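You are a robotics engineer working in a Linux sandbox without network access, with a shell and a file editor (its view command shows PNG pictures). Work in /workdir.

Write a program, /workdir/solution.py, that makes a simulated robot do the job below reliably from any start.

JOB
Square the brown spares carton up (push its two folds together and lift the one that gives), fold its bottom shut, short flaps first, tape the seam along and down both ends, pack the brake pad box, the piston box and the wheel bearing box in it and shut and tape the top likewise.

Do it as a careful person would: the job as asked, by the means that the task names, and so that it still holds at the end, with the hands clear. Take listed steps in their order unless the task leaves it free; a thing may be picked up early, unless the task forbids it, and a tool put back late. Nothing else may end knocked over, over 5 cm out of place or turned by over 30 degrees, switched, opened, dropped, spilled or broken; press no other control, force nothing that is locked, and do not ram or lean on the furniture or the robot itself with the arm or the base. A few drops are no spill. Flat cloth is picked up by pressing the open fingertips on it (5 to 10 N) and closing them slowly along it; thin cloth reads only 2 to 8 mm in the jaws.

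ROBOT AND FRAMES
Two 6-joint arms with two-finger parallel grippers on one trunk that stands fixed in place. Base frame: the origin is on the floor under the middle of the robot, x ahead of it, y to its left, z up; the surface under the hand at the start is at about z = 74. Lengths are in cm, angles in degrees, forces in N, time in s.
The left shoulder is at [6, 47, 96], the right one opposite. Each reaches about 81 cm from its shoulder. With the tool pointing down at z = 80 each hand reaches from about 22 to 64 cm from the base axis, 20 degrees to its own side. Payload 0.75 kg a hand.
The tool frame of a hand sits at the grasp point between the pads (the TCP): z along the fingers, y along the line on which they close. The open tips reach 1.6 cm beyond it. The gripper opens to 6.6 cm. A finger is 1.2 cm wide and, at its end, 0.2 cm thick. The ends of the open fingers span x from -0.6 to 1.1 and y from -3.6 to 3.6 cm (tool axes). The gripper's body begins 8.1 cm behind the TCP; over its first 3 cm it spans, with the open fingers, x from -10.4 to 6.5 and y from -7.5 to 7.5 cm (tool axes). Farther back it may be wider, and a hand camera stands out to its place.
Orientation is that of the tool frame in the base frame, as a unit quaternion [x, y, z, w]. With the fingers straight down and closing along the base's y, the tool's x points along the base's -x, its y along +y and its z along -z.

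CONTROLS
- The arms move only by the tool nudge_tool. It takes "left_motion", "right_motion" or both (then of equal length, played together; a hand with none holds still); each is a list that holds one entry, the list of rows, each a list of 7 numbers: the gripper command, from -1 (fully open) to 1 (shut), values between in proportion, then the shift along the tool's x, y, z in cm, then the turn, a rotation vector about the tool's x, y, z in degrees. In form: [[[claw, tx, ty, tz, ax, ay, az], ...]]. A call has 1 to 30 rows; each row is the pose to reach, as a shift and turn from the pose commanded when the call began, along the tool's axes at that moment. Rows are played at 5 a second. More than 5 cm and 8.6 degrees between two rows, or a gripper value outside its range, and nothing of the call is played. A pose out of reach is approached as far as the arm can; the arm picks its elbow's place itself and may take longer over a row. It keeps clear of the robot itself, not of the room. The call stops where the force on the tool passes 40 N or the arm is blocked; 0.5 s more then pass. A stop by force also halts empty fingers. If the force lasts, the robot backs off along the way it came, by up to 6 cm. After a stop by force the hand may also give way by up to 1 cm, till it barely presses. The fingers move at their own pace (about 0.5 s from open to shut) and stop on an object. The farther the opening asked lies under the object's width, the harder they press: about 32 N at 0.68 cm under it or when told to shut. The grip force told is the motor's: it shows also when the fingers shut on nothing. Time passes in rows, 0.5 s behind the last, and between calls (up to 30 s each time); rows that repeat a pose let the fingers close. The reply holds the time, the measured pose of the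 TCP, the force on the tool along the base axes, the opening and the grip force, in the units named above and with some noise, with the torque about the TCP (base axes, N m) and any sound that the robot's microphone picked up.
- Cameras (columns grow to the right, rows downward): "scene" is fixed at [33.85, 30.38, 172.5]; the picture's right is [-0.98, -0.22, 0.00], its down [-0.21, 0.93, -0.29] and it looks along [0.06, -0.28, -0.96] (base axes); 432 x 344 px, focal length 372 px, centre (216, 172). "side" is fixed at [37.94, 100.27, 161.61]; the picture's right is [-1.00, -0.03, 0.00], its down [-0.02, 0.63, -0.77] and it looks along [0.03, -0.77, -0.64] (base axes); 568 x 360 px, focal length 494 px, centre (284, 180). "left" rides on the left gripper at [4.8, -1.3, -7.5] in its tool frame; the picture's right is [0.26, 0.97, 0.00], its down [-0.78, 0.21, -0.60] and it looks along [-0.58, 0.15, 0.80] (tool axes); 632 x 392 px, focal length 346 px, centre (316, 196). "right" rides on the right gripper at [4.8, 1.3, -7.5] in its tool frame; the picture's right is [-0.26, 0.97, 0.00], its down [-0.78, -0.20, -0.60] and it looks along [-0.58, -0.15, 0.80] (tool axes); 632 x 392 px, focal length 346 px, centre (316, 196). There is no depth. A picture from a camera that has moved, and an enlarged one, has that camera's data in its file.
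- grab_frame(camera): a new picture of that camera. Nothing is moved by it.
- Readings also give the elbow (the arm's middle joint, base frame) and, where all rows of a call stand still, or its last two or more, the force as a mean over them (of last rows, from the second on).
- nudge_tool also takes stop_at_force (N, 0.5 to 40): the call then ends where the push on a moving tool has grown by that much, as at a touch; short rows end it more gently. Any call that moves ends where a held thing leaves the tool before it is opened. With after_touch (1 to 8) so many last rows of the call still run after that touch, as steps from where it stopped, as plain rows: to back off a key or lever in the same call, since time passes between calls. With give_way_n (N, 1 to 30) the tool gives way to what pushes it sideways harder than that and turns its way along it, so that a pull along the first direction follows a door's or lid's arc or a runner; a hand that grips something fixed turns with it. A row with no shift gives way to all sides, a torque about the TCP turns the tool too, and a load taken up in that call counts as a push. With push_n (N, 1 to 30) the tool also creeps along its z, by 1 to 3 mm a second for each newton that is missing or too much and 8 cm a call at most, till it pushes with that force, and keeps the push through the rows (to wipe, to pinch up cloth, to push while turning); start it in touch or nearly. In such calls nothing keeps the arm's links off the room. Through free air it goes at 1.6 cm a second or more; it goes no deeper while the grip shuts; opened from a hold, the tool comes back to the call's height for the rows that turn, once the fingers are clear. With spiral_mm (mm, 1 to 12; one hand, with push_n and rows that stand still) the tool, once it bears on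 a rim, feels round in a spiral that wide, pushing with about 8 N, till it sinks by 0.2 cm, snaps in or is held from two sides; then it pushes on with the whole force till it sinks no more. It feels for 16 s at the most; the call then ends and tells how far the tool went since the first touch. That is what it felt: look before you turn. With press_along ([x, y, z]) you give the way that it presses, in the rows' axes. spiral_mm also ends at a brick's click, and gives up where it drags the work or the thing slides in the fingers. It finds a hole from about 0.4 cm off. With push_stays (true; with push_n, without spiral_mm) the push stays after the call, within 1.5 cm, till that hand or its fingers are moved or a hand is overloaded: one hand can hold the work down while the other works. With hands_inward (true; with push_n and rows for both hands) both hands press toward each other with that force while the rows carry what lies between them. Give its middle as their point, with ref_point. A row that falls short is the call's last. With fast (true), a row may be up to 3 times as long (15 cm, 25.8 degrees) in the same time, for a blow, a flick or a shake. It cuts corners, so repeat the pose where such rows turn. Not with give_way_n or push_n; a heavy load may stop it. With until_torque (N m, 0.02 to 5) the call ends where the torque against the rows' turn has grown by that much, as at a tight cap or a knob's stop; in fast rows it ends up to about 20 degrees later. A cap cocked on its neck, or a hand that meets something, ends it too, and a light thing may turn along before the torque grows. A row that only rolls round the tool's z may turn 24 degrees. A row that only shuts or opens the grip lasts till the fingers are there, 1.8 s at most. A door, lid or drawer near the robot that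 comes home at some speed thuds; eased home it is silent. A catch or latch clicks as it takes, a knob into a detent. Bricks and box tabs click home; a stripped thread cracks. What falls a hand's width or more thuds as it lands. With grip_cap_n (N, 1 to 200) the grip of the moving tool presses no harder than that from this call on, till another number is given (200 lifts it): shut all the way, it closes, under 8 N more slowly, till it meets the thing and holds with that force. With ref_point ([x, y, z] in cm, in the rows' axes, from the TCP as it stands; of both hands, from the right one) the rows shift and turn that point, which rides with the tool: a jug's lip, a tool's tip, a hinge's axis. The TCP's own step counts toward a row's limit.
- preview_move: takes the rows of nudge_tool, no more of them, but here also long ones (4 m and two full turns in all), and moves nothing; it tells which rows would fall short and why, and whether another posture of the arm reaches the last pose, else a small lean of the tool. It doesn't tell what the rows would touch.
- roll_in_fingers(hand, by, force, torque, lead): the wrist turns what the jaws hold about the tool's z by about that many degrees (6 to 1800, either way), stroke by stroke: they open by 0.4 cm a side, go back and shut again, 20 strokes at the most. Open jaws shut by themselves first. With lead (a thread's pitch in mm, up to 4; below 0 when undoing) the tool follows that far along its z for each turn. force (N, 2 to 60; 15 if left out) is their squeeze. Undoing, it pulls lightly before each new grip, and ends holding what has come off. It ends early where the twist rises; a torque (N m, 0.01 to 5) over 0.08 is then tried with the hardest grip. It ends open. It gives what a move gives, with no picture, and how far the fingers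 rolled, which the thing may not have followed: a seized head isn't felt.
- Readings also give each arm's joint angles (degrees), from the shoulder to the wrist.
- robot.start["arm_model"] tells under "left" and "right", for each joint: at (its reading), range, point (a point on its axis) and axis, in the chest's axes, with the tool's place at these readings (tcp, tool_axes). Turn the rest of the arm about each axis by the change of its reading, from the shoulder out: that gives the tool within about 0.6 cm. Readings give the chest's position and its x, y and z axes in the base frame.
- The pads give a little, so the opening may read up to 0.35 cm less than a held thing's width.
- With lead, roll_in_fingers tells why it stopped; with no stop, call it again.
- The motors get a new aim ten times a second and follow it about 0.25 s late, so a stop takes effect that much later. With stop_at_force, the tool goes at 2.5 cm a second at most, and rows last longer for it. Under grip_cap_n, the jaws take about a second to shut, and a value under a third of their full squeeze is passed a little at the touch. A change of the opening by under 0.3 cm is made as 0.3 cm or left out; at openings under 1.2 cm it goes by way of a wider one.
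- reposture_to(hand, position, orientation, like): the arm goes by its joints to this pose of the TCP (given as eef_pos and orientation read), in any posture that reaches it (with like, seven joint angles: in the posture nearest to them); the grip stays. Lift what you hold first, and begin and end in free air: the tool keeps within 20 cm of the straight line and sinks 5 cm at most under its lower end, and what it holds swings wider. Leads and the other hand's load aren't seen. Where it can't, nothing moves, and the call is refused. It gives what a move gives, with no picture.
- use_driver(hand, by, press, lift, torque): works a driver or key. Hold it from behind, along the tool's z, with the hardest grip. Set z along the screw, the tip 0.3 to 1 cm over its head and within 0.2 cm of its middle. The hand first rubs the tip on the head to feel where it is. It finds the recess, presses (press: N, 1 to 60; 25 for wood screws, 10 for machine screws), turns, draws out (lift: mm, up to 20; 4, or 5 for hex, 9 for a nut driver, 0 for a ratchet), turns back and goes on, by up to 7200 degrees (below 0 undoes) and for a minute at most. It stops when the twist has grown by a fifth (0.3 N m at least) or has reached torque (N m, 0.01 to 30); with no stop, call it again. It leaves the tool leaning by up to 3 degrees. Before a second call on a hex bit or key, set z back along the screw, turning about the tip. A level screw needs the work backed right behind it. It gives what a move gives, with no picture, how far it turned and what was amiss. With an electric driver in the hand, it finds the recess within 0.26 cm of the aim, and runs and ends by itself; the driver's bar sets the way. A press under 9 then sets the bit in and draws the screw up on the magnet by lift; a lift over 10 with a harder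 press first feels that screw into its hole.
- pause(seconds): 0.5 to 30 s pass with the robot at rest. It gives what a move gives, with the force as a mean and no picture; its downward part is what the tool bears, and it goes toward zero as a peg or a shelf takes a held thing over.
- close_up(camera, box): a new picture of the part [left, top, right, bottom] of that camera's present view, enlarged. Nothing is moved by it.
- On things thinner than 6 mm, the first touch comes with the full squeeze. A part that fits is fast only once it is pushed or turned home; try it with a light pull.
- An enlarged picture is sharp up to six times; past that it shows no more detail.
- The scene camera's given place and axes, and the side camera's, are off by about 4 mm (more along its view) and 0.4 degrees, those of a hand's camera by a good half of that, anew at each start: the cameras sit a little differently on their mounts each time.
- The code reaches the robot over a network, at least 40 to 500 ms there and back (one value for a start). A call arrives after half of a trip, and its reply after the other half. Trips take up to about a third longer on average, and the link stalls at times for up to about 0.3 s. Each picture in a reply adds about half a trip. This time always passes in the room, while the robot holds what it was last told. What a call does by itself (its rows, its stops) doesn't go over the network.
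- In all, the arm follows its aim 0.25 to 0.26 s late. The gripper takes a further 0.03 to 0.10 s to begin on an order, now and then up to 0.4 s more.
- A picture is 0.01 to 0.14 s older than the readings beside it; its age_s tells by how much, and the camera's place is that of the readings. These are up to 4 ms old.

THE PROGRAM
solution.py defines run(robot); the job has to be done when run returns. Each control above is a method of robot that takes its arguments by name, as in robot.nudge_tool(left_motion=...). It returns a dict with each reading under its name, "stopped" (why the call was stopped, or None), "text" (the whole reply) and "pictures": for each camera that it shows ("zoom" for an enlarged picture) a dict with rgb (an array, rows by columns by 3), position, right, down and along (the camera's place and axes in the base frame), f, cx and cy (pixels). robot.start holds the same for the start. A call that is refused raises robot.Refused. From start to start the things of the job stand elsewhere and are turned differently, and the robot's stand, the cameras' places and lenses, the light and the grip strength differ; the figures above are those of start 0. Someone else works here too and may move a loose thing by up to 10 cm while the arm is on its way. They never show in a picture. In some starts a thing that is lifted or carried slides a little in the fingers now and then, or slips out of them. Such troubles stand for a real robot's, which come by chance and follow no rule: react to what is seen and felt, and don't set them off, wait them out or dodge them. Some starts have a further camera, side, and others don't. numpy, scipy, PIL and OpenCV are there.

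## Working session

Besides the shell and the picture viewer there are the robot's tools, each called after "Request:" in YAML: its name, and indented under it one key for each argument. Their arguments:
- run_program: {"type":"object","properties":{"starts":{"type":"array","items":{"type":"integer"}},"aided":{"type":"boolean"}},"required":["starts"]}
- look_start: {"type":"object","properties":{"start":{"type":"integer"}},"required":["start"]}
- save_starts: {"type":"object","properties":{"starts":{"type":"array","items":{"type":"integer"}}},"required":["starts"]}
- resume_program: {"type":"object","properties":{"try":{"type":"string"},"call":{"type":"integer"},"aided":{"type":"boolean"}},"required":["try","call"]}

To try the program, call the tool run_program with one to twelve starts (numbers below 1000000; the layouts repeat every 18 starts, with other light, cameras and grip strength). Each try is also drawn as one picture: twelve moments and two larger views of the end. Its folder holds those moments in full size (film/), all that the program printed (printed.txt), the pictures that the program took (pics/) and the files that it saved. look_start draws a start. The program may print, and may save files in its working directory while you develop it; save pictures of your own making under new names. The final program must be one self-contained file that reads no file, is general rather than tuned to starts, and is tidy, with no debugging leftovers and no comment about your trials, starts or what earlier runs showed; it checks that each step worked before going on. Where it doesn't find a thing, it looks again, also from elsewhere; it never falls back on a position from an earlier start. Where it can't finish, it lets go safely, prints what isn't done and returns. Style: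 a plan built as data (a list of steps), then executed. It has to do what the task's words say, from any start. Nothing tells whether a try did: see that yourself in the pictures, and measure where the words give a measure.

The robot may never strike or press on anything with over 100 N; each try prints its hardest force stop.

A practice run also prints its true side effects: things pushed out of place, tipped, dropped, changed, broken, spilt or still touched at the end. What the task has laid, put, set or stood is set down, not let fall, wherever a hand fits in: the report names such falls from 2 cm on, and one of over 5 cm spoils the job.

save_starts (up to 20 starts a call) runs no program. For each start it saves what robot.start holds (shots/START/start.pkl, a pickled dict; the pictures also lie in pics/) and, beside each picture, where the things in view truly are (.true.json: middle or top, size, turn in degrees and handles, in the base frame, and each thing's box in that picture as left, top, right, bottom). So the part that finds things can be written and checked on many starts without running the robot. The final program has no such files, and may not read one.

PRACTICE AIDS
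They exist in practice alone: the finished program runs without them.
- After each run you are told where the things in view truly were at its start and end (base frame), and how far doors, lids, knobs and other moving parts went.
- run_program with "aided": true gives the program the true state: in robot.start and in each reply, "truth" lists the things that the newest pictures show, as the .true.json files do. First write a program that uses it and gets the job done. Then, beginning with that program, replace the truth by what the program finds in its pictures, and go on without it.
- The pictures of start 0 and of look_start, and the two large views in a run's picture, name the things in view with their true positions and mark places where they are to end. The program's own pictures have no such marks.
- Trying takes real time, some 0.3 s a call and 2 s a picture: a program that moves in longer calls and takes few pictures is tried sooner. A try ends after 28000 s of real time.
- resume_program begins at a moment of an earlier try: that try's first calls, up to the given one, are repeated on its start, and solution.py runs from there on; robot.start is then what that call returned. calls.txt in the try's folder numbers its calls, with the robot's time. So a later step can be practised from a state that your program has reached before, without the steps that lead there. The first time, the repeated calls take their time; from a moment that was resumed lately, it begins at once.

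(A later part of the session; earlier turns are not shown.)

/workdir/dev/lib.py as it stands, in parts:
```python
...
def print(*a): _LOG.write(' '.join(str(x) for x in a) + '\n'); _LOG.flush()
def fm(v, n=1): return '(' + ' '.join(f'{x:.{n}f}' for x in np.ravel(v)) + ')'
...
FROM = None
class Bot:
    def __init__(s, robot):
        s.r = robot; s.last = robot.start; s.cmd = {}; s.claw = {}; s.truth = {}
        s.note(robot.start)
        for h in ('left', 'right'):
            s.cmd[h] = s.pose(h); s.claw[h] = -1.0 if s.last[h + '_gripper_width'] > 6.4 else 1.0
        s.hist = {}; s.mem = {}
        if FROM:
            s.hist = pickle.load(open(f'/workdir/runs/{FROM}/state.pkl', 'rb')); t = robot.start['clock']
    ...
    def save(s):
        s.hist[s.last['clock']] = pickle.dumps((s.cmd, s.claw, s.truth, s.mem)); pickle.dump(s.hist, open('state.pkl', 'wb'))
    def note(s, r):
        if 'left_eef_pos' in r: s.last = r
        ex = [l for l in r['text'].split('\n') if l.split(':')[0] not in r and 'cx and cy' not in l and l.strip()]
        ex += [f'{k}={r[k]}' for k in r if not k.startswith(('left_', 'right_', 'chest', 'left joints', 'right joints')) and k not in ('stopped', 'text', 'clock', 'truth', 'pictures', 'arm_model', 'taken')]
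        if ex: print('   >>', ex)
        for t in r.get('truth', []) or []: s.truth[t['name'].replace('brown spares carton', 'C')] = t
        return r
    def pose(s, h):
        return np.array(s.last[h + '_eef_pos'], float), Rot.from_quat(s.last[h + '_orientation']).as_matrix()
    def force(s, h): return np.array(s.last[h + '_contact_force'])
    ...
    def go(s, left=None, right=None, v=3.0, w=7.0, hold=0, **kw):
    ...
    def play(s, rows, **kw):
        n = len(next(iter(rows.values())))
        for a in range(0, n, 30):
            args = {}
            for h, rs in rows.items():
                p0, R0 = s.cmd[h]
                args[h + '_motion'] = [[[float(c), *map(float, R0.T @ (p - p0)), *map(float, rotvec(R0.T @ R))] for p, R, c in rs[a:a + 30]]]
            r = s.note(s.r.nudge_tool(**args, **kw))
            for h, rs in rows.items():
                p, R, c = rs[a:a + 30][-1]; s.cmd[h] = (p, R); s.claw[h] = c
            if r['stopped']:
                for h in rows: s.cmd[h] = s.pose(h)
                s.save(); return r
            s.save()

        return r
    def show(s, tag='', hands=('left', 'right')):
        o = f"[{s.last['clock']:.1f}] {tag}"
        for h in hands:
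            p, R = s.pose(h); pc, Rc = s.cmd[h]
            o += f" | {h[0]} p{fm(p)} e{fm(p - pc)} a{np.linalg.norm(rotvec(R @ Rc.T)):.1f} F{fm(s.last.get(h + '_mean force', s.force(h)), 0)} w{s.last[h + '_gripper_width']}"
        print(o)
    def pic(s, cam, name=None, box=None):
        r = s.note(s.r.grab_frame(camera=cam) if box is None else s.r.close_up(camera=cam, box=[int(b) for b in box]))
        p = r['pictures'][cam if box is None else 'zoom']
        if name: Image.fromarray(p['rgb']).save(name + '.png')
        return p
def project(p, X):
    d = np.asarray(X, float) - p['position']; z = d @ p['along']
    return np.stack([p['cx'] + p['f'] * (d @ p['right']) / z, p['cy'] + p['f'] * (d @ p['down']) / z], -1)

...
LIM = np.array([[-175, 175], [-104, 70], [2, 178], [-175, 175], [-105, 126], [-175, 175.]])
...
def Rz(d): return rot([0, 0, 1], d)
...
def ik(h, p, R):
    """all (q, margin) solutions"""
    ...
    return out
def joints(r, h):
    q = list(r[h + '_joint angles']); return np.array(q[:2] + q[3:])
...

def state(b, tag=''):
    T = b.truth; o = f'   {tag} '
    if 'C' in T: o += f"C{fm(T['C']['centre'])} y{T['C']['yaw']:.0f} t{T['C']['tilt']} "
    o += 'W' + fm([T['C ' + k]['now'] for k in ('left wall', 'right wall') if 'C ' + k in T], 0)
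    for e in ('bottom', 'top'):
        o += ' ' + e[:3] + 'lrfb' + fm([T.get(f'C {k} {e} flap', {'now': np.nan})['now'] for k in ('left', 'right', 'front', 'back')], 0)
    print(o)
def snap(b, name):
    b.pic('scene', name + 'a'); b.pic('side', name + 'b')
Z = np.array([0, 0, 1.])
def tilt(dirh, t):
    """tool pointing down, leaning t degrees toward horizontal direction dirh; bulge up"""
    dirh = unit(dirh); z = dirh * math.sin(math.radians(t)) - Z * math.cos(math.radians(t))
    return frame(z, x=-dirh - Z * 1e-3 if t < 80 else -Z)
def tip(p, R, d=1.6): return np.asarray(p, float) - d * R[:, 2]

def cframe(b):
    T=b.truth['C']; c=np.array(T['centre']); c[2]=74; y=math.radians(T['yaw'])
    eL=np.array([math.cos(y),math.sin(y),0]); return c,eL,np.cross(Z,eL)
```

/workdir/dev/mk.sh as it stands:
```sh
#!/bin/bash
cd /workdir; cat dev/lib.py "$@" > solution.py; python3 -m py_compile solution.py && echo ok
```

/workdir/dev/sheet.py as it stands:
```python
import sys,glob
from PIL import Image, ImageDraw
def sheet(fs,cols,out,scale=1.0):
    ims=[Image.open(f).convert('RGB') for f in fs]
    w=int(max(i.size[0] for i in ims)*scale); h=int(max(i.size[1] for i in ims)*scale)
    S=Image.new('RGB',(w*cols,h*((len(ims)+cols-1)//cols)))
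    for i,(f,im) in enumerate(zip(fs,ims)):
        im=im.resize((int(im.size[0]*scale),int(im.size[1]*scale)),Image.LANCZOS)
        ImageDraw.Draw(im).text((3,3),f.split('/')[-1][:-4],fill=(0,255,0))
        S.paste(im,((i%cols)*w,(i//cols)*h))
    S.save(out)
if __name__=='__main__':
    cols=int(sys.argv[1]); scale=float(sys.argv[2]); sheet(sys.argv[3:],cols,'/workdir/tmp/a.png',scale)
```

Request:
run_program:
  starts: [0]
  aided: true

```text
start 0: the program ran to its end; ended at 57 s after 31 calls; force stops 0; side effects: spares carton left is still touched; picture: runs/009_start0/film.png
truly, at the start (base frame, cm): brown spares carton middle [44.7, -6.8, 74.2], turned -95.0 degrees; brake pad box middle [35.7, 30.8, 75.5], turned -66.0 degrees; brown spares carton inside top [40.2, -6.5, 81.8], turned -95.0 degrees; piston box middle [56.8, 17.9, 76.6], turned -100.0 degrees; wheel bearing box middle [49.8, 30.1, 75.4], turned -20.0 degrees; brown spares carton left bottom flap middle [36.5, -3.1, 74.8], turned to 0.0 degrees (shut 90.0, open 0.0); brown spares carton front bottom flap middle [35.8, -6.1, 74.2], turned to 0.0 degrees (shut 90.0, open 0.0); brown spares carton left wall middle [44.9, -3.8, 74.8], turned to 2.0 degrees (shut 90.0, open 0.0); brown spares carton back bottom flap middle [34.5, -21.0, 75.1], turned to 0.0 degrees (shut 90.0, open 0.0); brown spares carton back wall middle [43.3, -21.8, 75.1], turned to 178.0 degrees (shut 90.0, open 0.0); brown spares carton left top flap middle [53.4, -4.6, 74.8], turned to 0.0 degrees (shut 90.0, open 0.0); brown spares carton front top flap middle [53.5, -7.6, 74.2], turned to 0.0 degrees (shut 90.0, open 0.0); brown spares carton back top flap middle [52.2, -22.6, 75.1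], turned to 0.0 degrees (shut 90.0, open 0.0); leaflet middle [71.5, -12.5, 87.3], turned -109.0 degrees
truly, at the end (base frame, cm): brown spares carton middle [42.9, 0.4, 74.2], turned -94.0 degrees; brake pad box middle [35.7, 30.8, 75.5], turned -66.0 degrees; brown spares carton inside top [38.5, 0.8, 81.8], turned -94.0 degrees; piston box middle [56.8, 17.9, 76.6], turned -100.0 degrees; wheel bearing box middle [49.8, 30.1, 75.4], turned -20.0 degrees; brown spares carton left wall middle [43.1, 3.4, 74.8], turned to 2.0 degrees (shut 90.0, open 0.0); brown spares carton left top flap middle [51.6, 2.8, 74.8], turned to 0.0 degrees (shut 90.0, open 0.0); brown spares carton left bottom flap middle [34.7, 4.1, 74.8], turned to 0.0 degrees (shut 90.0, open 0.0); brown spares carton front top flap middle [51.8, -0.3, 74.2], turned to 0.0 degrees (shut 90.0, open 0.0); brown spares carton back wall middle [41.7, -14.5, 75.1], turned to 178.0 degrees (shut 90.0, open 0.0); brown spares carton front bottom flap middle [34.0, 1.1, 74.2], turned to 0.0 degrees (shut 90.0, open 0.0); brown spares carton back top flap middle [50.6, -15.2, 75.1], turned to -0.0 degrees (shut 90.0, open 0.0); brown spares carton back bottom flap middle [32.9, -13.8, 75.1], turned to 0.0 degrees (shut 90.0, open 0.0); red tape gun middle [44.4, -43.5, 76.9], turned 0.0 degrees; leaflet middle [71.5, -12.5, 87.3], turned -109.0 degrees
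truly, parts that move: brown spares carton left bottom flap turns from 90 (shut) to 0 (open) degrees: 0 at the start, 0 to 0 on the way, 0 at the end; brown spares carton front bottom flap turns from 90 (shut) to 0 (open) degrees: 0 at the start, 0 to 0 on the way, 0 at the end; brown spares carton left wall turns from 90 (shut) to 0 (open) degrees: 2 at the start, 2 to 2 on the way, 2 at the end; brown spares carton back bottom flap turns from 90 (shut) to 0 (open) degrees: 0 at the start, 0 to 0 on the way, 0 at the end; brown spares carton back wall turns from 90 (shut) to 0 (open) degrees: 178 at the start, 178 to 178 on the way, 178 at the end; brown spares carton left top flap turns from 90 (shut) to 0 (open) degrees: 0 at the start, 0 to 0 on the way, 0 at the end; brown spares carton front top flap turns from 90 (shut) to 0 (open) degrees: 0 at the start, 0 to 0 on the way, 0 at the end; brown spares carton back top flap turns from 90 (shut) to 0 (open) degrees: 0 at the start, 0 to 0 on the way, -0 at the end
```

```bash
cd /workdir; R=$(ls -d runs/* | tail -1); cat $R/log.txt | cut -c1-200;  python3 dev/sheet.py 4 0.75 $R/s[234]*.png
```

```text
   >> ["stopped in row 11 (right hand)=the force on the tool changed by as much as was asked; the commanded pose now lies on the row's line, as far along as the tool got"]
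[10.8]  | l p(36.1 29.9 104.7) e(0.1 -0.1 -0.3) a0.8 F(0 -0 1) w6.59 | r p(40.8 -6.4 83.6) e(-0.2 -0.4 -1.4) a1.7 F(0 0 -3) w6.59
    C(42.8 0.1 74.2) y-93 t0 W(2) botlrfb(0 nan 0 0) toplrfb(0 nan 0 -0)
[16.2]  | l p(43.1 13.2 81.5) e(-0.4 -0.1 -0.3) a0.5 F(-3 1 2) w6.59 | r p(41.2 -27.9 81.2) e(-0.1 0.1 -0.4) a0.8 F(5 2 -3) w6.59
[18.9]  | l p(43.1 13.1 75.6) e(-0.4 -0.2 -0.2) a0.7 F(-3 2 3) w6.59 | r p(41.6 -27.8 76.1) e(0.3 0.2 0.5) a0.6 F(1 1 2) w6.59
    C(42.8 0.1 74.2) y-93 t0 W(2) botlrfb(0 nan 0 0) toplrfb(0 nan 0 -0)
[21.4]  | l p(43.1 11.7 75.5) e(-0.3 -0.1 -0.2) a0.6 F(-3 2 2) w6.59 | r p(41.2 -26.1 75.9) e(-0.2 -0.1 0.3) a0.4 F(-4 -2 1) w6.59
    C(42.8 0.1 74.2) y-93 t0 W(2) botlrfb(0 nan 0 0) toplrfb(0 nan 0 -0)
[23.5]  | l p(43.3 11.8 75.6) e(-0.1 -0.0 -0.2) a0.7 F(-3 3 4) w6.59 | r p(41.5 -25.5 75.9) e(0.0 -0.7 0.3) a0.2 F(-5 -6 5) w6.59
    C(42.9 0.4 74.2) y-93 t0 W(2) botlrfb(0 nan 0 0) toplrfb(0 nan 0 -0)
[26.5] 5 | l p(43.4 11.8 75.6) e(0.0 0.0 -0.2) a0.7 F(-2 3 3) w6.59 | r p(41.0 -25.3 76.0) e(-0.5 -0.5 -0.7) a1.5 F(-1 -1 -3) w6.59
    C(42.9 0.5 74.2) y-94 t0 W(2) botlrfb(0 nan 0 0) toplrfb(0 nan 0 -0)
[28.2] 10 | l p(43.4 11.8 75.6) e(0.0 0.0 -0.2) a0.6 F(-2 2 3) w6.59 | r p(40.9 -24.9 77.1) e(-0.6 -0.3 -0.8) a1.5 F(-0 -0 -4) w6.59
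    C(42.9 0.5 74.2) y-94 t0 W(2) botlrfb(0 nan 0 0) toplrfb(0 nan 0 -0)
[30.1] 20 | l p(43.4 11.8 75.6) e(0.0 -0.0 -0.2) a0.6 F(-2 2 3) w6.59 | r p(41.0 -24.3 79.5) e(-0.5 -0.4 -0.8) a1.5 F(0 -0 -4) w6.59
    C(42.9 0.5 74.2) y-94 t0 W(2) botlrfb(0 nan 0 0) toplrfb(0 nan 0 -0)
[33.3] 30 | l p(43.5 11.8 75.6) e(0.0 -0.0 -0.2) a0.6 F(-1 2 3) w6.59 | r p(41.2 -23.3 81.7) e(-0.4 -0.4 -0.8) a1.5 F(0 0 -3) w6.59
    C(42.9 0.5 74.2) y-94 t0 W(2) botlrfb(0 nan 0 0) toplrfb(0 nan 0 -0)
[35.4] 45 | l p(43.5 11.7 75.6) e(0.0 -0.0 -0.2) a0.6 F(-2 2 3) w6.59 | r p(41.4 -21.0 84.5) e(-0.3 -0.4 -1.0) a1.6 F(0 -0 -3) w6.59
    C(42.9 0.5 74.2) y-94 t0 W(2) botlrfb(0 nan 0 0) toplrfb(0 nan 0 -0)
[38.8] 60 | l p(43.5 11.7 75.5) e(0.1 -0.0 -0.2) a0.7 F(-1 2 3) w6.59 | r p(41.8 -17.9 87.7) e(-0.1 -0.2 -0.1) a0.6 F(-3 -2 -1) w6.59
    C(42.9 0.5 74.2) y-94 t0 W(2) botlrfb(0 nan 0 0) toplrfb(0 nan 0 -0)
[40.9] 75 | l p(43.5 11.7 75.5) e(0.1 -0.0 -0.2) a0.7 F(-1 2 3) w6.59 | r p(42.0 -14.5 89.4) e(-0.0 -0.3 0.2) a0.2 F(-5 -4 -0) w6.59
    C(42.9 0.5 74.2) y-94 t0 W(2) botlrfb(0 nan 0 0) toplrfb(0 nan 0 -0)
[43.0] 90 | l p(43.5 11.7 75.5) e(0.1 -0.0 -0.2) a0.7 F(-1 1 3) w6.59 | r p(42.1 -10.8 89.8) e(-0.1 -0.3 0.1) a0.2 F(-5 -4 -1) w6.59
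    C(42.9 0.4 74.2) y-94 t0 W(2) botlrfb(0 nan 0 0) toplrfb(0 nan 0 -0)
[44.9] 100 | l p(43.5 11.7 75.5) e(0.1 -0.1 -0.2) a0.7 F(-1 1 3) w6.59 | r p(42.5 -8.3 89.6) e(0.1 -0.3 0.1) a0.3 F(-5 -5 -1) w6.59
    C(42.9 0.4 74.2) y-94 t0 W(2) botlrfb(0 nan 0 0) toplrfb(0 nan 0 -0)
[49.5]  | l p(43.5 11.7 75.5) e(0.1 -0.1 -0.2) a0.7 F(-1 1 3) w6.59 | r p(41.7 -18.1 89.0) e(-0.1 -0.0 -0.5) a1.2 F(6 4 -1) w6.59
    C(42.9 0.4 74.2) y-94 t0 W(2) botlrfb(0 nan 0 0) toplrfb(0 nan 0 -0)
    C(42.9 0.4 74.2) y-94 t0 W(2) botlrfb(0 nan 0 0) toplrfb(0 nan 0 -0)
```

```bash
cd /workdir; head -14 runs/009_start0/calls.txt | tr '\n' ';'; cat > dev/e06.py <<'EOF'
FROM='009_start0'
def run(robot):
    b=Bot(robot)
    c,eL,eH=cframe(b)
    A=c-10.5*eL; B=c+10.5*eL; C=B+15*eL
    RL=tilt(eL,48); RR=tilt(-eL,5)
    b.go(left=[(b.cmd['left'][0]+0.7*eL,RL)],right=[(tip(C-1.2*eL-0.3*Z,RR),RR)],v=0.5,hold=3); b.show(); state(b); snap(b,'s2')
    for a in (3,6,10,20,30,45,60,75,90,100):
        r=math.radians(a); q=B+(13.8 if a<25 else 14.3)*(math.cos(r)*eL+math.sin(r)*Z)-0.3*Z
        b.go(right=[(tip(q,RR),RR)],v=0.7,hold=2); b.show(str(a)); state(b)
        if a in (20,45,100): snap(b,f's3_{a:03d}')
    b.go(right=[(tip(q+10*eL,RR),RR)],v=1,hold=2); b.show(); state(b)
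    b.note(robot.pause(seconds=5)); state(b); snap(b,'s4')
EOF
dev/mk.sh dev/e06.py
```

```text
1 2.7 s nudge_tool;2 5.8 s nudge_tool;3 9.1 s nudge_tool;4 10.8 s nudge_tool;5 11.2 s grab_frame;6 11.8 s grab_frame;7 16.2 s nudge_tool;8 18.9 s nudge_tool;9 21.4 s nudge_tool;10 23.5 s nudge_tool;11 23.9 s grab_frame;12 24.5 s grab_frame;13 26.5 s nudge_tool;14 28.2 s nudge_tool;ok
```

Request:
resume_program:
  try: "009_start0"
  call: 9
  aided: true

```text
start 0: the program ran to its end; ended at 61 s after 23 calls; force stops 0; side effects: spares carton left is still touched; picture: runs/010_start0/film.png
truly, at the start (base frame, cm): brown spares carton middle [44.7, -6.8, 74.2], turned -95.0 degrees; brake pad box middle [35.7, 30.8, 75.5], turned -66.0 degrees; brown spares carton inside top [40.2, -6.5, 81.8], turned -95.0 degrees; piston box middle [56.8, 17.9, 76.6], turned -100.0 degrees; wheel bearing box middle [49.8, 30.1, 75.4], turned -20.0 degrees; brown spares carton left bottom flap middle [36.5, -3.1, 74.8], turned to 0.0 degrees (shut 90.0, open 0.0); brown spares carton front bottom flap middle [35.8, -6.1, 74.2], turned to 0.0 degrees (shut 90.0, open 0.0); brown spares carton left wall middle [44.9, -3.8, 74.8], turned to 2.0 degrees (shut 90.0, open 0.0); brown spares carton back bottom flap middle [34.5, -21.0, 75.1], turned to 0.0 degrees (shut 90.0, open 0.0); brown spares carton back wall middle [43.3, -21.8, 75.1], turned to 178.0 degrees (shut 90.0, open 0.0); brown spares carton left top flap middle [53.4, -4.6, 74.8], turned to 0.0 degrees (shut 90.0, open 0.0); brown spares carton front top flap middle [53.5, -7.6, 74.2], turned to 0.0 degrees (shut 90.0, open 0.0); brown spares carton back top flap middle [52.2, -22.6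, 75.1], turned to 0.0 degrees (shut 90.0, open 0.0); leaflet middle [71.5, -12.5, 87.3], turned -109.0 degrees
truly, at the end (base frame, cm): brown spares carton middle [43.0, -0.5, 74.2], turned -93.0 degrees; brake pad box middle [35.7, 30.8, 75.5], turned -66.0 degrees; brown spares carton inside top [38.5, -0.2, 81.8], turned -93.0 degrees; piston box middle [56.8, 17.9, 76.6], turned -100.0 degrees; wheel bearing box middle [49.8, 30.1, 75.4], turned -20.0 degrees; brown spares carton left wall middle [43.2, 2.5, 74.8], turned to 2.0 degrees (shut 90.0, open 0.0); brown spares carton left top flap middle [51.6, 2.1, 74.8], turned to 0.0 degrees (shut 90.0, open 0.0); brown spares carton left bottom flap middle [34.7, 3.0, 74.8], turned to 0.0 degrees (shut 90.0, open 0.0); brown spares carton back wall middle [42.2, -15.4, 75.1], turned to 178.0 degrees (shut 90.0, open 0.0); brown spares carton front top flap middle [51.9, -1.0, 74.2], turned to 0.0 degrees (shut 90.0, open 0.0); brown spares carton front bottom flap middle [34.1, 0.0, 74.2], turned to 0.0 degrees (shut 90.0, open 0.0); brown spares carton back bottom flap middle [33.3, -14.9, 75.1], turned to 0.1 degrees (shut 90.0, open 0.0); brown spares carton back top flap middle [51.0, -15.9, 75.1], turned to 0.1 degrees (shut 90.0, open 0.0); red tape gun middle [44.4, -43.5, 76.9], turned 0.0 degrees; leaflet middle [71.5, -12.5, 87.3], turned -109.0 degrees
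truly, parts that move: brown spares carton left bottom flap turns from 90 (shut) to 0 (open) degrees: 0 at the start, 0 to 0 on the way, 0 at the end; brown spares carton front bottom flap turns from 90 (shut) to 0 (open) degrees: 0 at the start, 0 to 0 on the way, 0 at the end; brown spares carton left wall turns from 90 (shut) to 0 (open) degrees: 2 at the start, 2 to 2 on the way, 2 at the end; brown spares carton back bottom flap turns from 90 (shut) to 0 (open) degrees: 0 at the start, 0 to 0.1 on the way, 0.1 at the end; brown spares carton back wall turns from 90 (shut) to 0 (open) degrees: 178 at the start, 178 to 178 on the way, 178 at the end; brown spares carton left top flap turns from 90 (shut) to 0 (open) degrees: 0 at the start, 0 to 0 on the way, 0 at the end; brown spares carton front top flap turns from 90 (shut) to 0 (open) degrees: 0 at the start, 0 to 0 on the way, 0 at the end; brown spares carton back top flap turns from 90 (shut) to 0 (open) degrees: 0 at the start, 0 to 0.1 on the way, 0.1 at the end
```

```bash
cd /workdir; R=$(ls -d runs/* | tail -1); cat $R/log.txt | cut -c1-200;  python3 dev/sheet.py 4 0.75 $R/s[234]*.png
```

```text
resumed 21.4 21.4
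[23.7]  | l p(43.9 11.6 75.8) e(0.5 0.5 -0.0) a0.9 F(-5 8 7) w6.59 | r p(41.6 -25.5 75.7) e(0.1 -1.2 0.4) a0.7 F(-8 -10 9) w6.59
    C(43.3 0.4 74.3) y-94 t0 W(2) botlrfb(0 nan 0 0) toplrfb(0 nan 0 -0)
[26.7] 3 | l p(43.9 11.6 75.7) e(0.5 0.6 -0.1) a0.8 F(-2 5 4) w6.59 | r p(41.6 -25.5 75.8) e(0.1 -1.2 -0.2) a0.9 F(-2 -6 2) w6.59
    C(43.4 0.4 74.2) y-94 t0 W(2) botlrfb(0 nan 0 0) toplrfb(0 nan 0 -0)
[28.4] 6 | l p(43.9 11.6 75.6) e(0.5 0.6 -0.2) a1.0 F(-3 6 4) w6.59 | r p(41.3 -25.4 75.8) e(-0.2 -1.2 -0.9) a1.6 F(-0 -4 -3) w6.59
    C(43.3 0.4 74.2) y-94 t0 W(2) botlrfb(0 nan 0 0) toplrfb(0 nan 0 -0)
[30.3] 10 | l p(43.9 11.6 75.6) e(0.5 0.6 -0.2) a1.0 F(-3 7 5) w6.59 | r p(41.4 -25.4 76.8) e(-0.2 -1.3 -0.9) a1.9 F(-0 -5 -4) w6.59
    C(43.3 0.4 74.4) y-94 t1 W(2) botlrfb(0 nan 0 0) toplrfb(0 nan 0 -0)
[32.3] 20 | l p(43.3 11.0 75.6) e(-0.0 -0.1 -0.2) a0.6 F(-2 2 3) w6.59 | r p(41.1 -23.9 79.1) e(-0.5 -0.4 -0.9) a1.5 F(-0 0 -3) w6.59
    C(42.9 -0.4 74.2) y-93 t0 W(2) botlrfb(0 nan 0 0) toplrfb(0 nan 0 0)
[35.8] 30 | l p(43.4 10.9 75.6) e(-0.0 -0.1 -0.2) a0.6 F(-2 1 3) w6.59 | r p(41.2 -23.2 81.6) e(-0.4 -0.3 -0.8) a1.5 F(-0 -0 -4) w6.59
    C(43.0 -0.4 74.2) y-93 t0 W(2) botlrfb(0 nan 0 0) toplrfb(0 nan 0 0)
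[38.4] 45 | l p(43.4 10.9 75.6) e(0.0 -0.1 -0.2) a0.6 F(-2 2 3) w6.59 | r p(41.5 -20.9 84.4) e(-0.3 -0.3 -1.0) a1.4 F(0 -0 -3) w6.59
    C(43.0 -0.4 74.2) y-93 t0 W(2) botlrfb(0 nan 0 0) toplrfb(0 nan 0 0)
[42.2] 60 | l p(43.4 10.9 75.6) e(0.0 -0.1 -0.2) a0.4 F(-2 1 3) w6.59 | r p(41.6 -17.9 87.3) e(-0.2 -0.3 -0.3) a0.7 F(-2 -2 -1) w6.59
    C(43.0 -0.4 74.2) y-93 t0 W(2) botlrfb(0 nan 0 0) toplrfb(0 nan 0 0)
[44.7] 75 | l p(43.4 10.9 75.6) e(0.0 -0.1 -0.2) a0.4 F(-1 2 3) w6.59 | r p(42.0 -14.5 89.3) e(-0.1 -0.3 0.2) a0.2 F(-4 -4 -1) w6.59
    C(43.0 -0.4 74.2) y-93 t0 W(2) botlrfb(0 nan 0 0) toplrfb(0 nan 0 0)
[47.2] 90 | l p(43.4 10.9 75.6) e(0.0 -0.1 -0.2) a0.4 F(-1 1 3) w6.59 | r p(42.3 -10.8 89.8) e(0.0 -0.3 0.2) a0.2 F(-5 -4 -0) w6.59
    C(43.0 -0.4 74.2) y-93 t0 W(2) botlrfb(0 nan 0 0) toplrfb(0 nan 0 0)
[49.3] 100 | l p(43.4 10.9 75.6) e(0.0 -0.1 -0.2) a0.4 F(-1 1 4) w6.59 | r p(42.4 -8.3 89.5) e(-0.0 -0.3 0.1) a0.2 F(-5 -5 -1) w6.59
    C(43.0 -0.4 74.2) y-93 t0 W(2) botlrfb(0 nan 0 0) toplrfb(0 nan 0 0)
[53.9]  | l p(43.4 10.9 75.6) e(0.0 -0.2 -0.2) a0.4 F(-1 1 3) w6.59 | r p(41.8 -18.0 88.7) e(-0.1 -0.0 -0.7) a1.2 F(5 4 -1) w6.59
    C(43.0 -0.5 74.2) y-93 t0 W(2) botlrfb(0 nan 0 0) toplrfb(0 nan 0 0)
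    C(43.0 -0.5 74.2) y-93 t0 W(2) botlrfb(0 nan 0 0) toplrfb(0 nan 0 0)
```

```bash
cd /workdir; cat > dev/e06.py <<'EOF'
FROM='009_start0'
def run(robot):
    b=Bot(robot)
    c,eL,eH=cframe(b)
    A=c-10.5*eL; B=c+10.5*eL; C=B+15*eL
    RL=tilt(eL,48); RR=tilt(-eL,40)@Rz(-90)
    pr=tip(C+2*eL-0.2*Z,RR); print(ik('right',pr,RR))
    b.go(right=[(b.cmd['right'][0]+[0,-2,8],None,1),(pr+6*Z,RR)],hold=2); b.show()
    b.go(right=[(pr,RR)],v=1,hold=2); b.show()
    b.pic('right','s1r')
    b.go(left=[(b.cmd['left'][0]+1.0*eL,RL)],right=[(tip(C-0.5*eL-0.2*Z,RR),RR)],v=0.5,hold=3); b.show(); state(b); b.pic('right','s2r')
    b.go(right=[(tip(C-2*eL-0.2*Z,RR),RR)],v=0.5,hold=3); b.show(); state(b); b.pic('right','s2s')
    for a in (3,6,10,15,20,30,45,60,75,90,100):
        r=math.radians(a); q=B+(13 if a<25 else 13.5)*(math.cos(r)*eL+math.sin(r)*Z)-0.2*Z
        b.go(right=[(tip(q,RR),RR)],v=0.7,hold=2); b.show(str(a)); state(b)
        if a in (20,45,100): snap(b,f's3_{a:03d}')
    b.go(right=[(tip(q+10*eL,RR),RR)],v=1,hold=2); b.show(); state(b)
    b.note(robot.pause(seconds=5)); state(b); snap(b,'s4')
EOF
dev/mk.sh dev/e06.py
```

```text
ok
```

Request:
resume_program:
  try: "009_start0"
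  call: 9
  aided: true

```text
start 0: the program ran to its end; ended at 70 s after 28 calls; force stops 0; side effects: spares carton left is still touched; picture: runs/011_start0/film.png
truly, at the start (base frame, cm): brown spares carton middle [44.7, -6.8, 74.2], turned -95.0 degrees; brake pad box middle [35.7, 30.8, 75.5], turned -66.0 degrees; brown spares carton inside top [40.2, -6.5, 81.8], turned -95.0 degrees; piston box middle [56.8, 17.9, 76.6], turned -100.0 degrees; wheel bearing box middle [49.8, 30.1, 75.4], turned -20.0 degrees; brown spares carton left bottom flap middle [36.5, -3.1, 74.8], turned to 0.0 degrees (shut 90.0, open 0.0); brown spares carton front bottom flap middle [35.8, -6.1, 74.2], turned to 0.0 degrees (shut 90.0, open 0.0); brown spares carton left wall middle [44.9, -3.8, 74.8], turned to 2.0 degrees (shut 90.0, open 0.0); brown spares carton back bottom flap middle [34.5, -21.0, 75.1], turned to 0.0 degrees (shut 90.0, open 0.0); brown spares carton back wall middle [43.3, -21.8, 75.1], turned to 178.0 degrees (shut 90.0, open 0.0); brown spares carton left top flap middle [53.4, -4.6, 74.8], turned to 0.0 degrees (shut 90.0, open 0.0); brown spares carton front top flap middle [53.5, -7.6, 74.2], turned to 0.0 degrees (shut 90.0, open 0.0); brown spares carton back top flap middle [52.2, -22.6, 75.1], turned to 0.0 degrees (shut 90.0, open 0.0); leaflet middle [71.5, -12.5, 87.3], turned -109.0 degrees
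truly, at the end (base frame, cm): brown spares carton middle [42.8, -0.5, 74.2], turned -94.0 degrees; brake pad box middle [35.7, 30.8, 75.5], turned -66.0 degrees; brown spares carton inside top [38.4, -0.2, 81.8], turned -94.0 degrees; piston box middle [56.8, 17.9, 76.6], turned -100.0 degrees; wheel bearing box middle [49.8, 30.1, 75.4], turned -20.0 degrees; brown spares carton left wall middle [43.1, 2.5, 74.8], turned to 2.0 degrees (shut 90.0, open 0.0); brown spares carton left top flap middle [51.5, 1.8, 74.8], turned to 0.0 degrees (shut 90.0, open 0.0); brown spares carton left bottom flap middle [34.6, 3.1, 74.8], turned to 0.0 degrees (shut 90.0, open 0.0); brown spares carton front top flap middle [51.7, -1.2, 74.2], turned to 0.0 degrees (shut 90.0, open 0.0); brown spares carton front bottom flap middle [34.0, 0.1, 74.2], turned to 0.0 degrees (shut 90.0, open 0.0); brown spares carton back top flap middle [50.6, -16.1, 75.1], turned to -0.0 degrees (shut 90.0, open 0.0); brown spares carton back wall middle [41.7, -15.5, 75.1], turned to 178.0 degrees (shut 90.0, open 0.0); brown spares carton back bottom flap middle [32.9, -14.8, 75.1], turned to 0.0 degrees (shut 90.0, open 0.0); leaflet middle [71.5, -12.5, 87.3], turned -109.0 degrees; red tape gun middle [44.4, -43.5, 76.9], turned 0.0 degrees
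truly, parts that move: brown spares carton left bottom flap turns from 90 (shut) to 0 (open) degrees: 0 at the start, 0 to 0 on the way, 0 at the end; brown spares carton front bottom flap turns from 90 (shut) to 0 (open) degrees: 0 at the start, 0 to 0 on the way, 0 at the end; brown spares carton left wall turns from 90 (shut) to 0 (open) degrees: 2 at the start, 2 to 2 on the way, 2 at the end; brown spares carton back bottom flap turns from 90 (shut) to 0 (open) degrees: 0 at the start, 0 to 0 on the way, 0 at the end; brown spares carton back wall turns from 90 (shut) to 0 (open) degrees: 178 at the start, 178 to 178 on the way, 178 at the end; brown spares carton left top flap turns from 90 (shut) to 0 (open) degrees: 0 at the start, 0 to 0 on the way, 0 at the end; brown spares carton front top flap turns from 90 (shut) to 0 (open) degrees: 0 at the start, 0 to 0 on the way, 0 at the end; brown spares carton back top flap turns from 90 (shut) to 0 (open) degrees: 0 at the start, 0 to 0 on the way, -0 at the end
```

```bash
cd /workdir; R=$(ls -d runs/* | tail -1); cat $R/log.txt | cut -c1-200;  python3 dev/sheet.py 4 0.7 $R/s[1234]*.png
```

```text
resumed 21.4 21.4
[(array([  9.46,  34.55, 119.44,  71.39,  41.47, 130.29]), 35.452988913555636), (array([   9.46,   34.55,  119.44, -108.61,  -41.47,  -49.71]), 35.452988913555636)]
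   >> ['right hand out of reach, approached as far as the arm can=row 14 (row 14: joint 6 at its end (1 is at the shoulder); short by 0.5 cm and 8.0 degrees)']
[25.1]  | l p(43.2 11.6 75.5) e(-0.2 -0.1 -0.2) a0.6 F(-3 1 2) w6.59 | r p(41.5 -27.9 82.5) e(0.2 0.4 1.5) a28.5 F(-0 0 1) w0.0
   >> ['right hand out of reach, approached as far as the arm can=row 2 (row 2: joint 6 at its end (1 is at the shoulder); short by 1.2 cm and 1.0 degrees)']
[26.4]  | l p(43.2 11.6 75.6) e(-0.2 -0.1 -0.2) a0.6 F(-2 1 2) w6.59 | r p(41.4 -28.0 81.8) e(0.1 0.4 6.7) a29.1 F(-0 -1 2) w0.0
[29.6]  | l p(43.4 10.8 75.7) e(0.0 0.1 -0.1) a0.7 F(-3 3 3) w6.59 | r p(42.1 -26.0 81.0) e(0.6 -0.1 6.0) a29.4 F(-4 -1 1) w0.0
    C(42.8 -0.4 74.2) y-94 t0 W(2 2) botlrfb(0 nan 0 0) toplrfb(0 -0 0 -0)
[32.6]  | l p(43.4 10.8 75.7) e(0.0 0.0 -0.1) a0.7 F(-3 2 3) w6.59 | r p(42.8 -24.7 80.8) e(1.3 -0.3 5.7) a29.4 F(-4 -2 1) w0.0
    C(42.8 -0.4 74.2) y-94 t0 W(2 2) botlrfb(0 nan 0 0) toplrfb(0 -0 0 -0)
[34.8] 3 | l p(43.4 10.8 75.7) e(0.0 0.0 -0.1) a0.6 F(-3 2 3) w6.59 | r p(42.9 -24.8 80.9) e(1.4 -0.4 5.2) a29.6 F(-3 -1 -1) w0.0
    C(42.8 -0.4 74.2) y-94 t0 W(2 2) botlrfb(0 -0 0 0) toplrfb(0 -0 0 -0)
[36.3] 6 | l p(43.4 10.8 75.7) e(0.0 -0.0 -0.1) a0.6 F(-3 2 3) w6.59 | r p(43.1 -24.7 81.1) e(1.6 -0.4 4.7) a30.0 F(-1 -0 -3) w0.0
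    C(42.8 -0.4 74.2) y-94 t0 W(2 2) botlrfb(0 -0 0 0) toplrfb(0 -0 0 -0)
[38.0] 10 | l p(43.4 10.8 75.7) e(0.1 -0.0 -0.1) a0.6 F(-2 2 3) w6.59 | r p(43.2 -24.5 81.7) e(1.7 -0.3 4.4) a30.1 F(0 -0 -4) w0.0
    C(42.8 -0.4 74.2) y-94 t0 W(2 2) botlrfb(0 -0 0 0) toplrfb(0 -0 0 -0)
[39.7] 15 | l p(43.4 10.8 75.7) e(0.1 -0.0 -0.1) a0.5 F(-2 2 3) w6.59 | r p(43.6 -24.2 82.7) e(2.1 -0.3 4.3) a30.2 F(0 -0 -4) w0.0
    C(42.8 -0.5 74.2) y-94 t0 W(2 2) botlrfb(0 -0 0 0) toplrfb(0 -0 0 -0)
[41.4] 20 | l p(43.4 10.7 75.7) e(0.1 -0.0 -0.1) a0.5 F(-1 2 4) w6.59 | r p(44.0 -23.8 83.7) e(2.5 -0.1 4.2) a30.1 F(-0 -0 -4) w0.0
    C(42.8 -0.5 74.2) y-94 t0 W(2 2) botlrfb(0 -0 0 0) toplrfb(0 -0 0 -0)
[44.8] 30 | l p(43.4 10.7 75.7) e(0.1 -0.0 -0.1) a0.5 F(-2 1 3) w6.59 | r p(44.8 -23.1 85.7) e(3.2 0.0 3.9) a30.1 F(0 -0 -3) w0.0
    C(42.8 -0.5 74.2) y-94 t0 W(2 2) botlrfb(0 -0 0 0) toplrfb(0 -0 0 -0)
[47.3] 45 | l p(43.4 10.7 75.7) e(0.1 -0.1 -0.1) a0.5 F(-1 1 3) w6.59 | r p(46.7 -20.9 88.9) e(5.0 0.0 4.4) a29.5 F(-4 -1 -0) w0.0
    C(42.8 -0.5 74.2) y-94 t0 W(2 2) botlrfb(0 -0 0 0) toplrfb(0 -0 0 -0)
[51.1] 60 | l p(43.4 10.7 75.7) e(0.1 -0.1 -0.1) a0.4 F(-1 1 3) w6.59 | r p(48.4 -18.3 90.6) e(6.6 -0.2 3.8) a29.4 F(-5 -2 -0) w0.0
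    C(42.8 -0.5 74.2) y-94 t0 W(2 2) botlrfb(0 -0 0 0) toplrfb(0 -0 0 -0)
[53.6] 75 | l p(43.4 10.7 75.7) e(0.1 -0.1 -0.1) a0.4 F(-1 1 3) w6.59 | r p(50.1 -15.3 91.3) e(8.1 -0.4 3.3) a29.4 F(-5 -3 -0) w0.0
    C(42.8 -0.5 74.2) y-94 t0 W(2 2) botlrfb(0 -0 0 0) toplrfb(0 -0 0 -0)
[56.1] 90 | l p(43.5 10.7 75.7) e(0.1 -0.1 -0.1) a0.4 F(-1 2 3) w6.59 | r p(52.0 -12.2 91.1) e(9.8 -0.8 2.5) a29.4 F(-6 -4 -0) w0.0
    C(42.8 -0.5 74.2) y-94 t0 W(2 2) botlrfb(0 -0 0 0) toplrfb(0 -0 0 -0)
[58.2] 100 | l p(43.5 10.7 75.7) e(0.1 -0.1 -0.1) a0.4 F(-1 1 3) w6.59 | r p(53.0 -10.3 90.3) e(10.7 -1.2 2.0) a29.6 F(-6 -4 -0) w0.0
    C(42.8 -0.5 74.2) y-94 t0 W(2 2) botlrfb(0 -0 0 0) toplrfb(0 -0 0 -0)
[62.8]  | l p(43.5 10.7 75.7) e(0.1 -0.1 -0.1) a0.4 F(-0 1 4) w6.59 | r p(48.4 -18.5 91.5) e(6.6 0.6 3.2) a29.6 F(6 3 -1) w0.0
    C(42.8 -0.5 74.2) y-94 t0 W(2 2) botlrfb(0 -0 0 0) toplrfb(0 -0 0 -0)
    C(42.8 -0.5 74.2) y-94 t0 W(2 2) botlrfb(0 -0 0 0) toplrfb(0 -0 0 -0)
```

View /workdir/tmp/a.png

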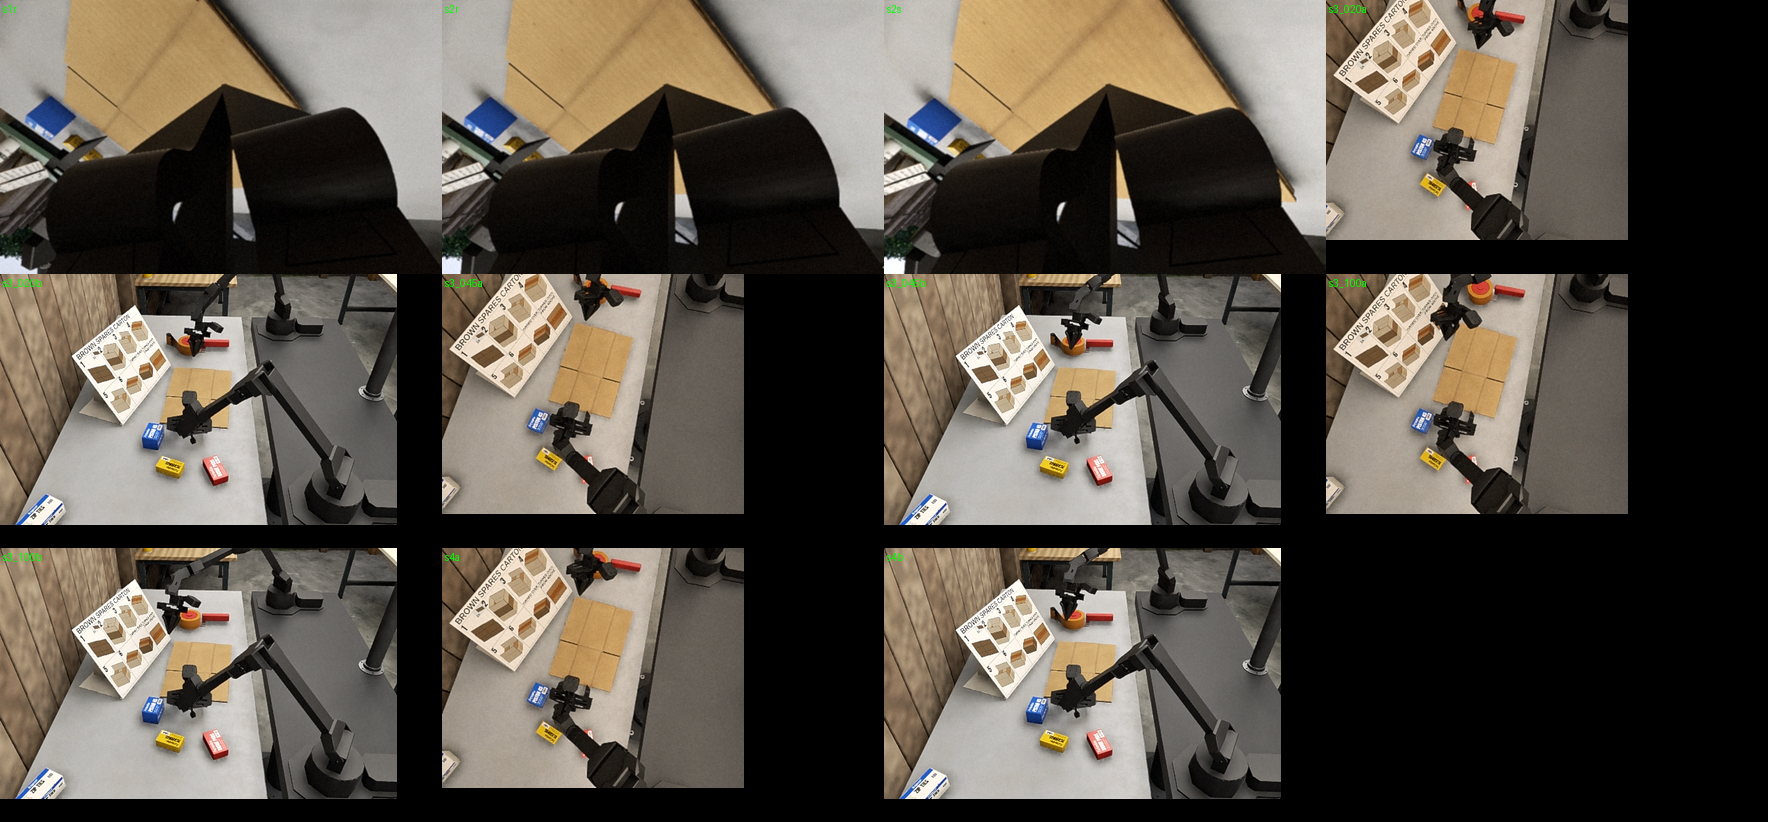

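```bash
cd /workdir; python3 - <<'EOF'
s=open('dev/lib.py').read()
s=s.replace("""        n = len(next(iter(rows.values())))
""","""        n = len(next(iter(rows.values())))
        for h, rs in rows.items():
            q = joints(s.last, h)
            for i, (p, R, c) in enumerate(rs):
                q = near_ik(h, p, R, q)
                if q is None or margin(q) < 0.5:
                    print('UNREACHABLE', h, i, fm(p), q); raise Stop()
""")
s=s.replace("class Bot:","class Stop(Exception): pass\nclass Bot:")
s=s.replace("def joints(r, h):","""def margin(q): return float(np.min(np.minimum(q - LIM[:, 0], LIM[:, 1] - q)))
def near_ik(h, p, R, q0):
    c = [q0 + (q - q0 + 180) % 360 - 180 for q, m in ik(h, p, R)]
    return min(c, key=lambda q: np.abs(q - q0).sum()) if c else None
def joints(r, h):""")
s=s.replace("def project(p, X):","""    def jump(s, h, p, R, flip=None):
        q0 = joints(s.last, h); c = [(q, m) for q, m in ik(h, p, R) if m > 1 and (flip is None or (q[4] < 0) == flip)]
        if not c: print('NO IK', h, fm(p), ik(h, p, R)); raise Stop()
        q = min(c, key=lambda x: np.abs(x[0] - q0).sum())[0]
        s.note(s.r.reposture_to(hand=h, position=[float(x) for x in p], orientation=[float(x) for x in Rot.from_matrix(R).as_quat()], like=[float(x) for x in (*q[:2], 0, *q[2:])]))
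        s.cmd[h] = (np.asarray(p, float), R); s.save()
def project(p, X):""")
s+='''
def run(robot):
    try: main(Bot(robot))
    except Stop: print('stopped')
'''
s=s.replace("def state(b, tag=''):\n    T = b.truth; o = f'   {tag} '","def state(b, tag='', hands=()):\n    T = b.truth; o = f'[{b.last[\"clock\"]:.1f}] {tag} '")
s=s.replace("""for k in ('left', 'right', 'front', 'back')], 0)
    print(o)""","""for k in ('left', 'right', 'front', 'back')], 0)
    for h in hands:
        h = {'l': 'left', 'r': 'right'}[h]; p, R = b.pose(h)
        o += f" |{h[0]}{fm(p)} e{fm(p - b.cmd[h][0])} F{fm(b.last.get(h + '_mean force', b.force(h)), 0)}"
    print(o.replace('-0 ', '0 ').replace('-0)', '0)').replace('lrfb', ''))""")
open('dev/lib.py','w').write(s)
EOF
cat > dev/e06.py <<'EOF'
FROM='009_start0'
def main(b):
    c,eL,eH=cframe(b)
    A=c-10.5*eL; B=c+10.5*eL; C=B+15*eL
    RL=tilt(eL,48); RR=tilt(-eL,40)@Rz(90)
    pr=tip(C+2*eL-0.2*Z,RR)
    b.go(right=[(b.cmd['right'][0]+[0,-2,8],None,1),(pr+6*Z,RR)],hold=2)
    b.go(right=[(pr,RR)],v=1,hold=2); state(b,'','lr')
    b.go(left=[(b.cmd['left'][0]+1.0*eL,RL)],right=[(tip(C-0.5*eL-0.2*Z,RR),RR)],v=0.5,hold=3); state(b,'','lr'); b.pic('right','s2r')
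    b.go(right=[(tip(C-2*eL-0.2*Z,RR),RR)],v=0.5,hold=3); state(b,'','lr'); b.pic('right','s2s')
    for a in (6,12,20,30,45,60,75,90,100):
        r=math.radians(a); q=B+(13 if a<25 else 13.5)*(math.cos(r)*eL+math.sin(r)*Z)-0.2*Z
        b.go(right=[(tip(q,RR),RR)],v=0.7,hold=2); state(b,a,'lr')
        if a in (45,100): snap(b,f's3_{a:03d}')
    b.go(right=[(tip(q+10*eL,RR),RR)],v=1,hold=2); state(b)
    b.note(b.r.pause(seconds=5)); state(b); snap(b,'s4')
EOF
dev/mk.sh dev/e06.py
cat > dev/last.sh <<'EOF'
#!/bin/bash
# last.sh cols scale glob : log + sheet of newest run
cd /workdir; R=$(ls -d runs/* | sort -t/ -k2 -n | tail -1); cut -c1-220 $R/log.txt; [ -n "$3" ] && python3 dev/sheet.py $1 $2 $R/$3; true
EOF
chmod +x dev/last.sh
```

```text
ok
```

Request:
resume_program:
  try: "009_start0"
  call: 9
  aided: true

```text
start 0: the program ran to its end; ended at 69 s after 23 calls; force stops 0; side effects: none; picture: runs/012_start0/film.png
truly, at the start (base frame, cm): brown spares carton middle [44.7, -6.8, 74.2], turned -95.0 degrees; brake pad box middle [35.7, 30.8, 75.5], turned -66.0 degrees; brown spares carton inside top [40.2, -6.5, 81.8], turned -95.0 degrees; piston box middle [56.8, 17.9, 76.6], turned -100.0 degrees; wheel bearing box middle [49.8, 30.1, 75.4], turned -20.0 degrees; brown spares carton left bottom flap middle [36.5, -3.1, 74.8], turned to 0.0 degrees (shut 90.0, open 0.0); brown spares carton front bottom flap middle [35.8, -6.1, 74.2], turned to 0.0 degrees (shut 90.0, open 0.0); brown spares carton left wall middle [44.9, -3.8, 74.8], turned to 2.0 degrees (shut 90.0, open 0.0); brown spares carton back bottom flap middle [34.5, -21.0, 75.1], turned to 0.0 degrees (shut 90.0, open 0.0); brown spares carton back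 wall middle [43.3, -21.8, 75.1], turned to 178.0 degrees (shut 90.0, open 0.0); brown spares carton left top flap middle [53.4, -4.6, 74.8], turned to 0.0 degrees (shut 90.0, open 0.0); brown spares carton front top flap middle [53.5, -7.6, 74.2], turned to 0.0 degrees (shut 90.0, open 0.0); brown spares carton back top flap middle [52.2, -22.6, 75.1], turned to 0.0 degrees (shut 90.0, open 0.0); leaflet middle [71.5, -12.5, 87.3], turned -109.0 degrees
truly, at the end (base frame, cm): brown spares carton middle [45.4, 1.8, 74.2], turned -91.0 degrees; brake pad box middle [35.7, 30.8, 75.5], turned -66.0 degrees; brown spares carton inside top [41.0, 1.9, 81.8], turned -91.0 degrees; piston box middle [56.8, 17.9, 76.6], turned -100.0 degrees; wheel bearing box middle [49.8, 30.1, 75.4], turned -20.0 degrees; brown spares carton left wall middle [45.5, 4.8, 74.8], turned to 2.0 degrees (shut 90.0, open 0.0); brown spares carton left top flap middle [54.0, 4.6, 74.9], turned to -0.4 degrees (shut 90.0, open 0.0); brown spares carton left bottom flap middle [37.0, 5.0, 74.9], turned to -0.4 degrees (shut 90.0, open 0.0); brown spares carton front top flap middle [54.3, 1.6, 74.2], turned to 0.5 degrees (shut 90.0, open 0.0); brown spares carton front bottom flap middle [36.6, 2.0, 74.2], turned to 0.5 degrees (shut 90.0, open 0.0); brown spares carton back wall middle [45.1, -13.2, 75.1], turned to 178.0 degrees (shut 90.0, open 0.0); brown spares carton right bottom flap middle [36.6, -16.0, 74.5], turned to 0.3 degrees (shut 90.0, open 0.0); brown spares carton back bottom flap middle [36.2, -13.0, 75.1], turned to -0.1 degrees (shut 90.0, open 0.0); brown spares carton back top flap middle [54.0, -13.4, 75.1], turned to -0.1 degrees (shut 90.0, open 0.0); red tape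 gun middle [44.5, -43.5, 76.9], turned 0.0 degrees; leaflet middle [71.5, -12.5, 87.3], turned -109.0 degrees
truly, parts that move: brown spares carton left bottom flap turns from 90 (shut) to 0 (open) degrees: 0 at the start, -0.4 to 0 on the way, -0.4 at the end; brown spares carton front bottom flap turns from 90 (shut) to 0 (open) degrees: 0 at the start, 0 to 0.5 on the way, 0.5 at the end; brown spares carton left wall turns from 90 (shut) to 0 (open) degrees: 2 at the start, 2 to 2.1 on the way, 2 at the end; brown spares carton back bottom flap turns from 90 (shut) to 0 (open) degrees: 0 at the start, -0.1 to 0 on the way, -0.1 at the end; brown spares carton back wall turns from 90 (shut) to 0 (open) degrees: 178 at the start, 177.9 to 178 on the way, 178 at the end; brown spares carton left top flap turns from 90 (shut) to 0 (open) degrees: 0 at the start, -0.4 to 0 on the way, -0.4 at the end; brown spares carton front top flap turns from 90 (shut) to 0 (open) degrees: 0 at the start, 0 to 0.5 on the way, 0.5 at the end; brown spares carton back top flap turns from 90 (shut) to 0 (open) degrees: 0 at the start, -0.1 to 0 on the way, -0.1 at the end
```

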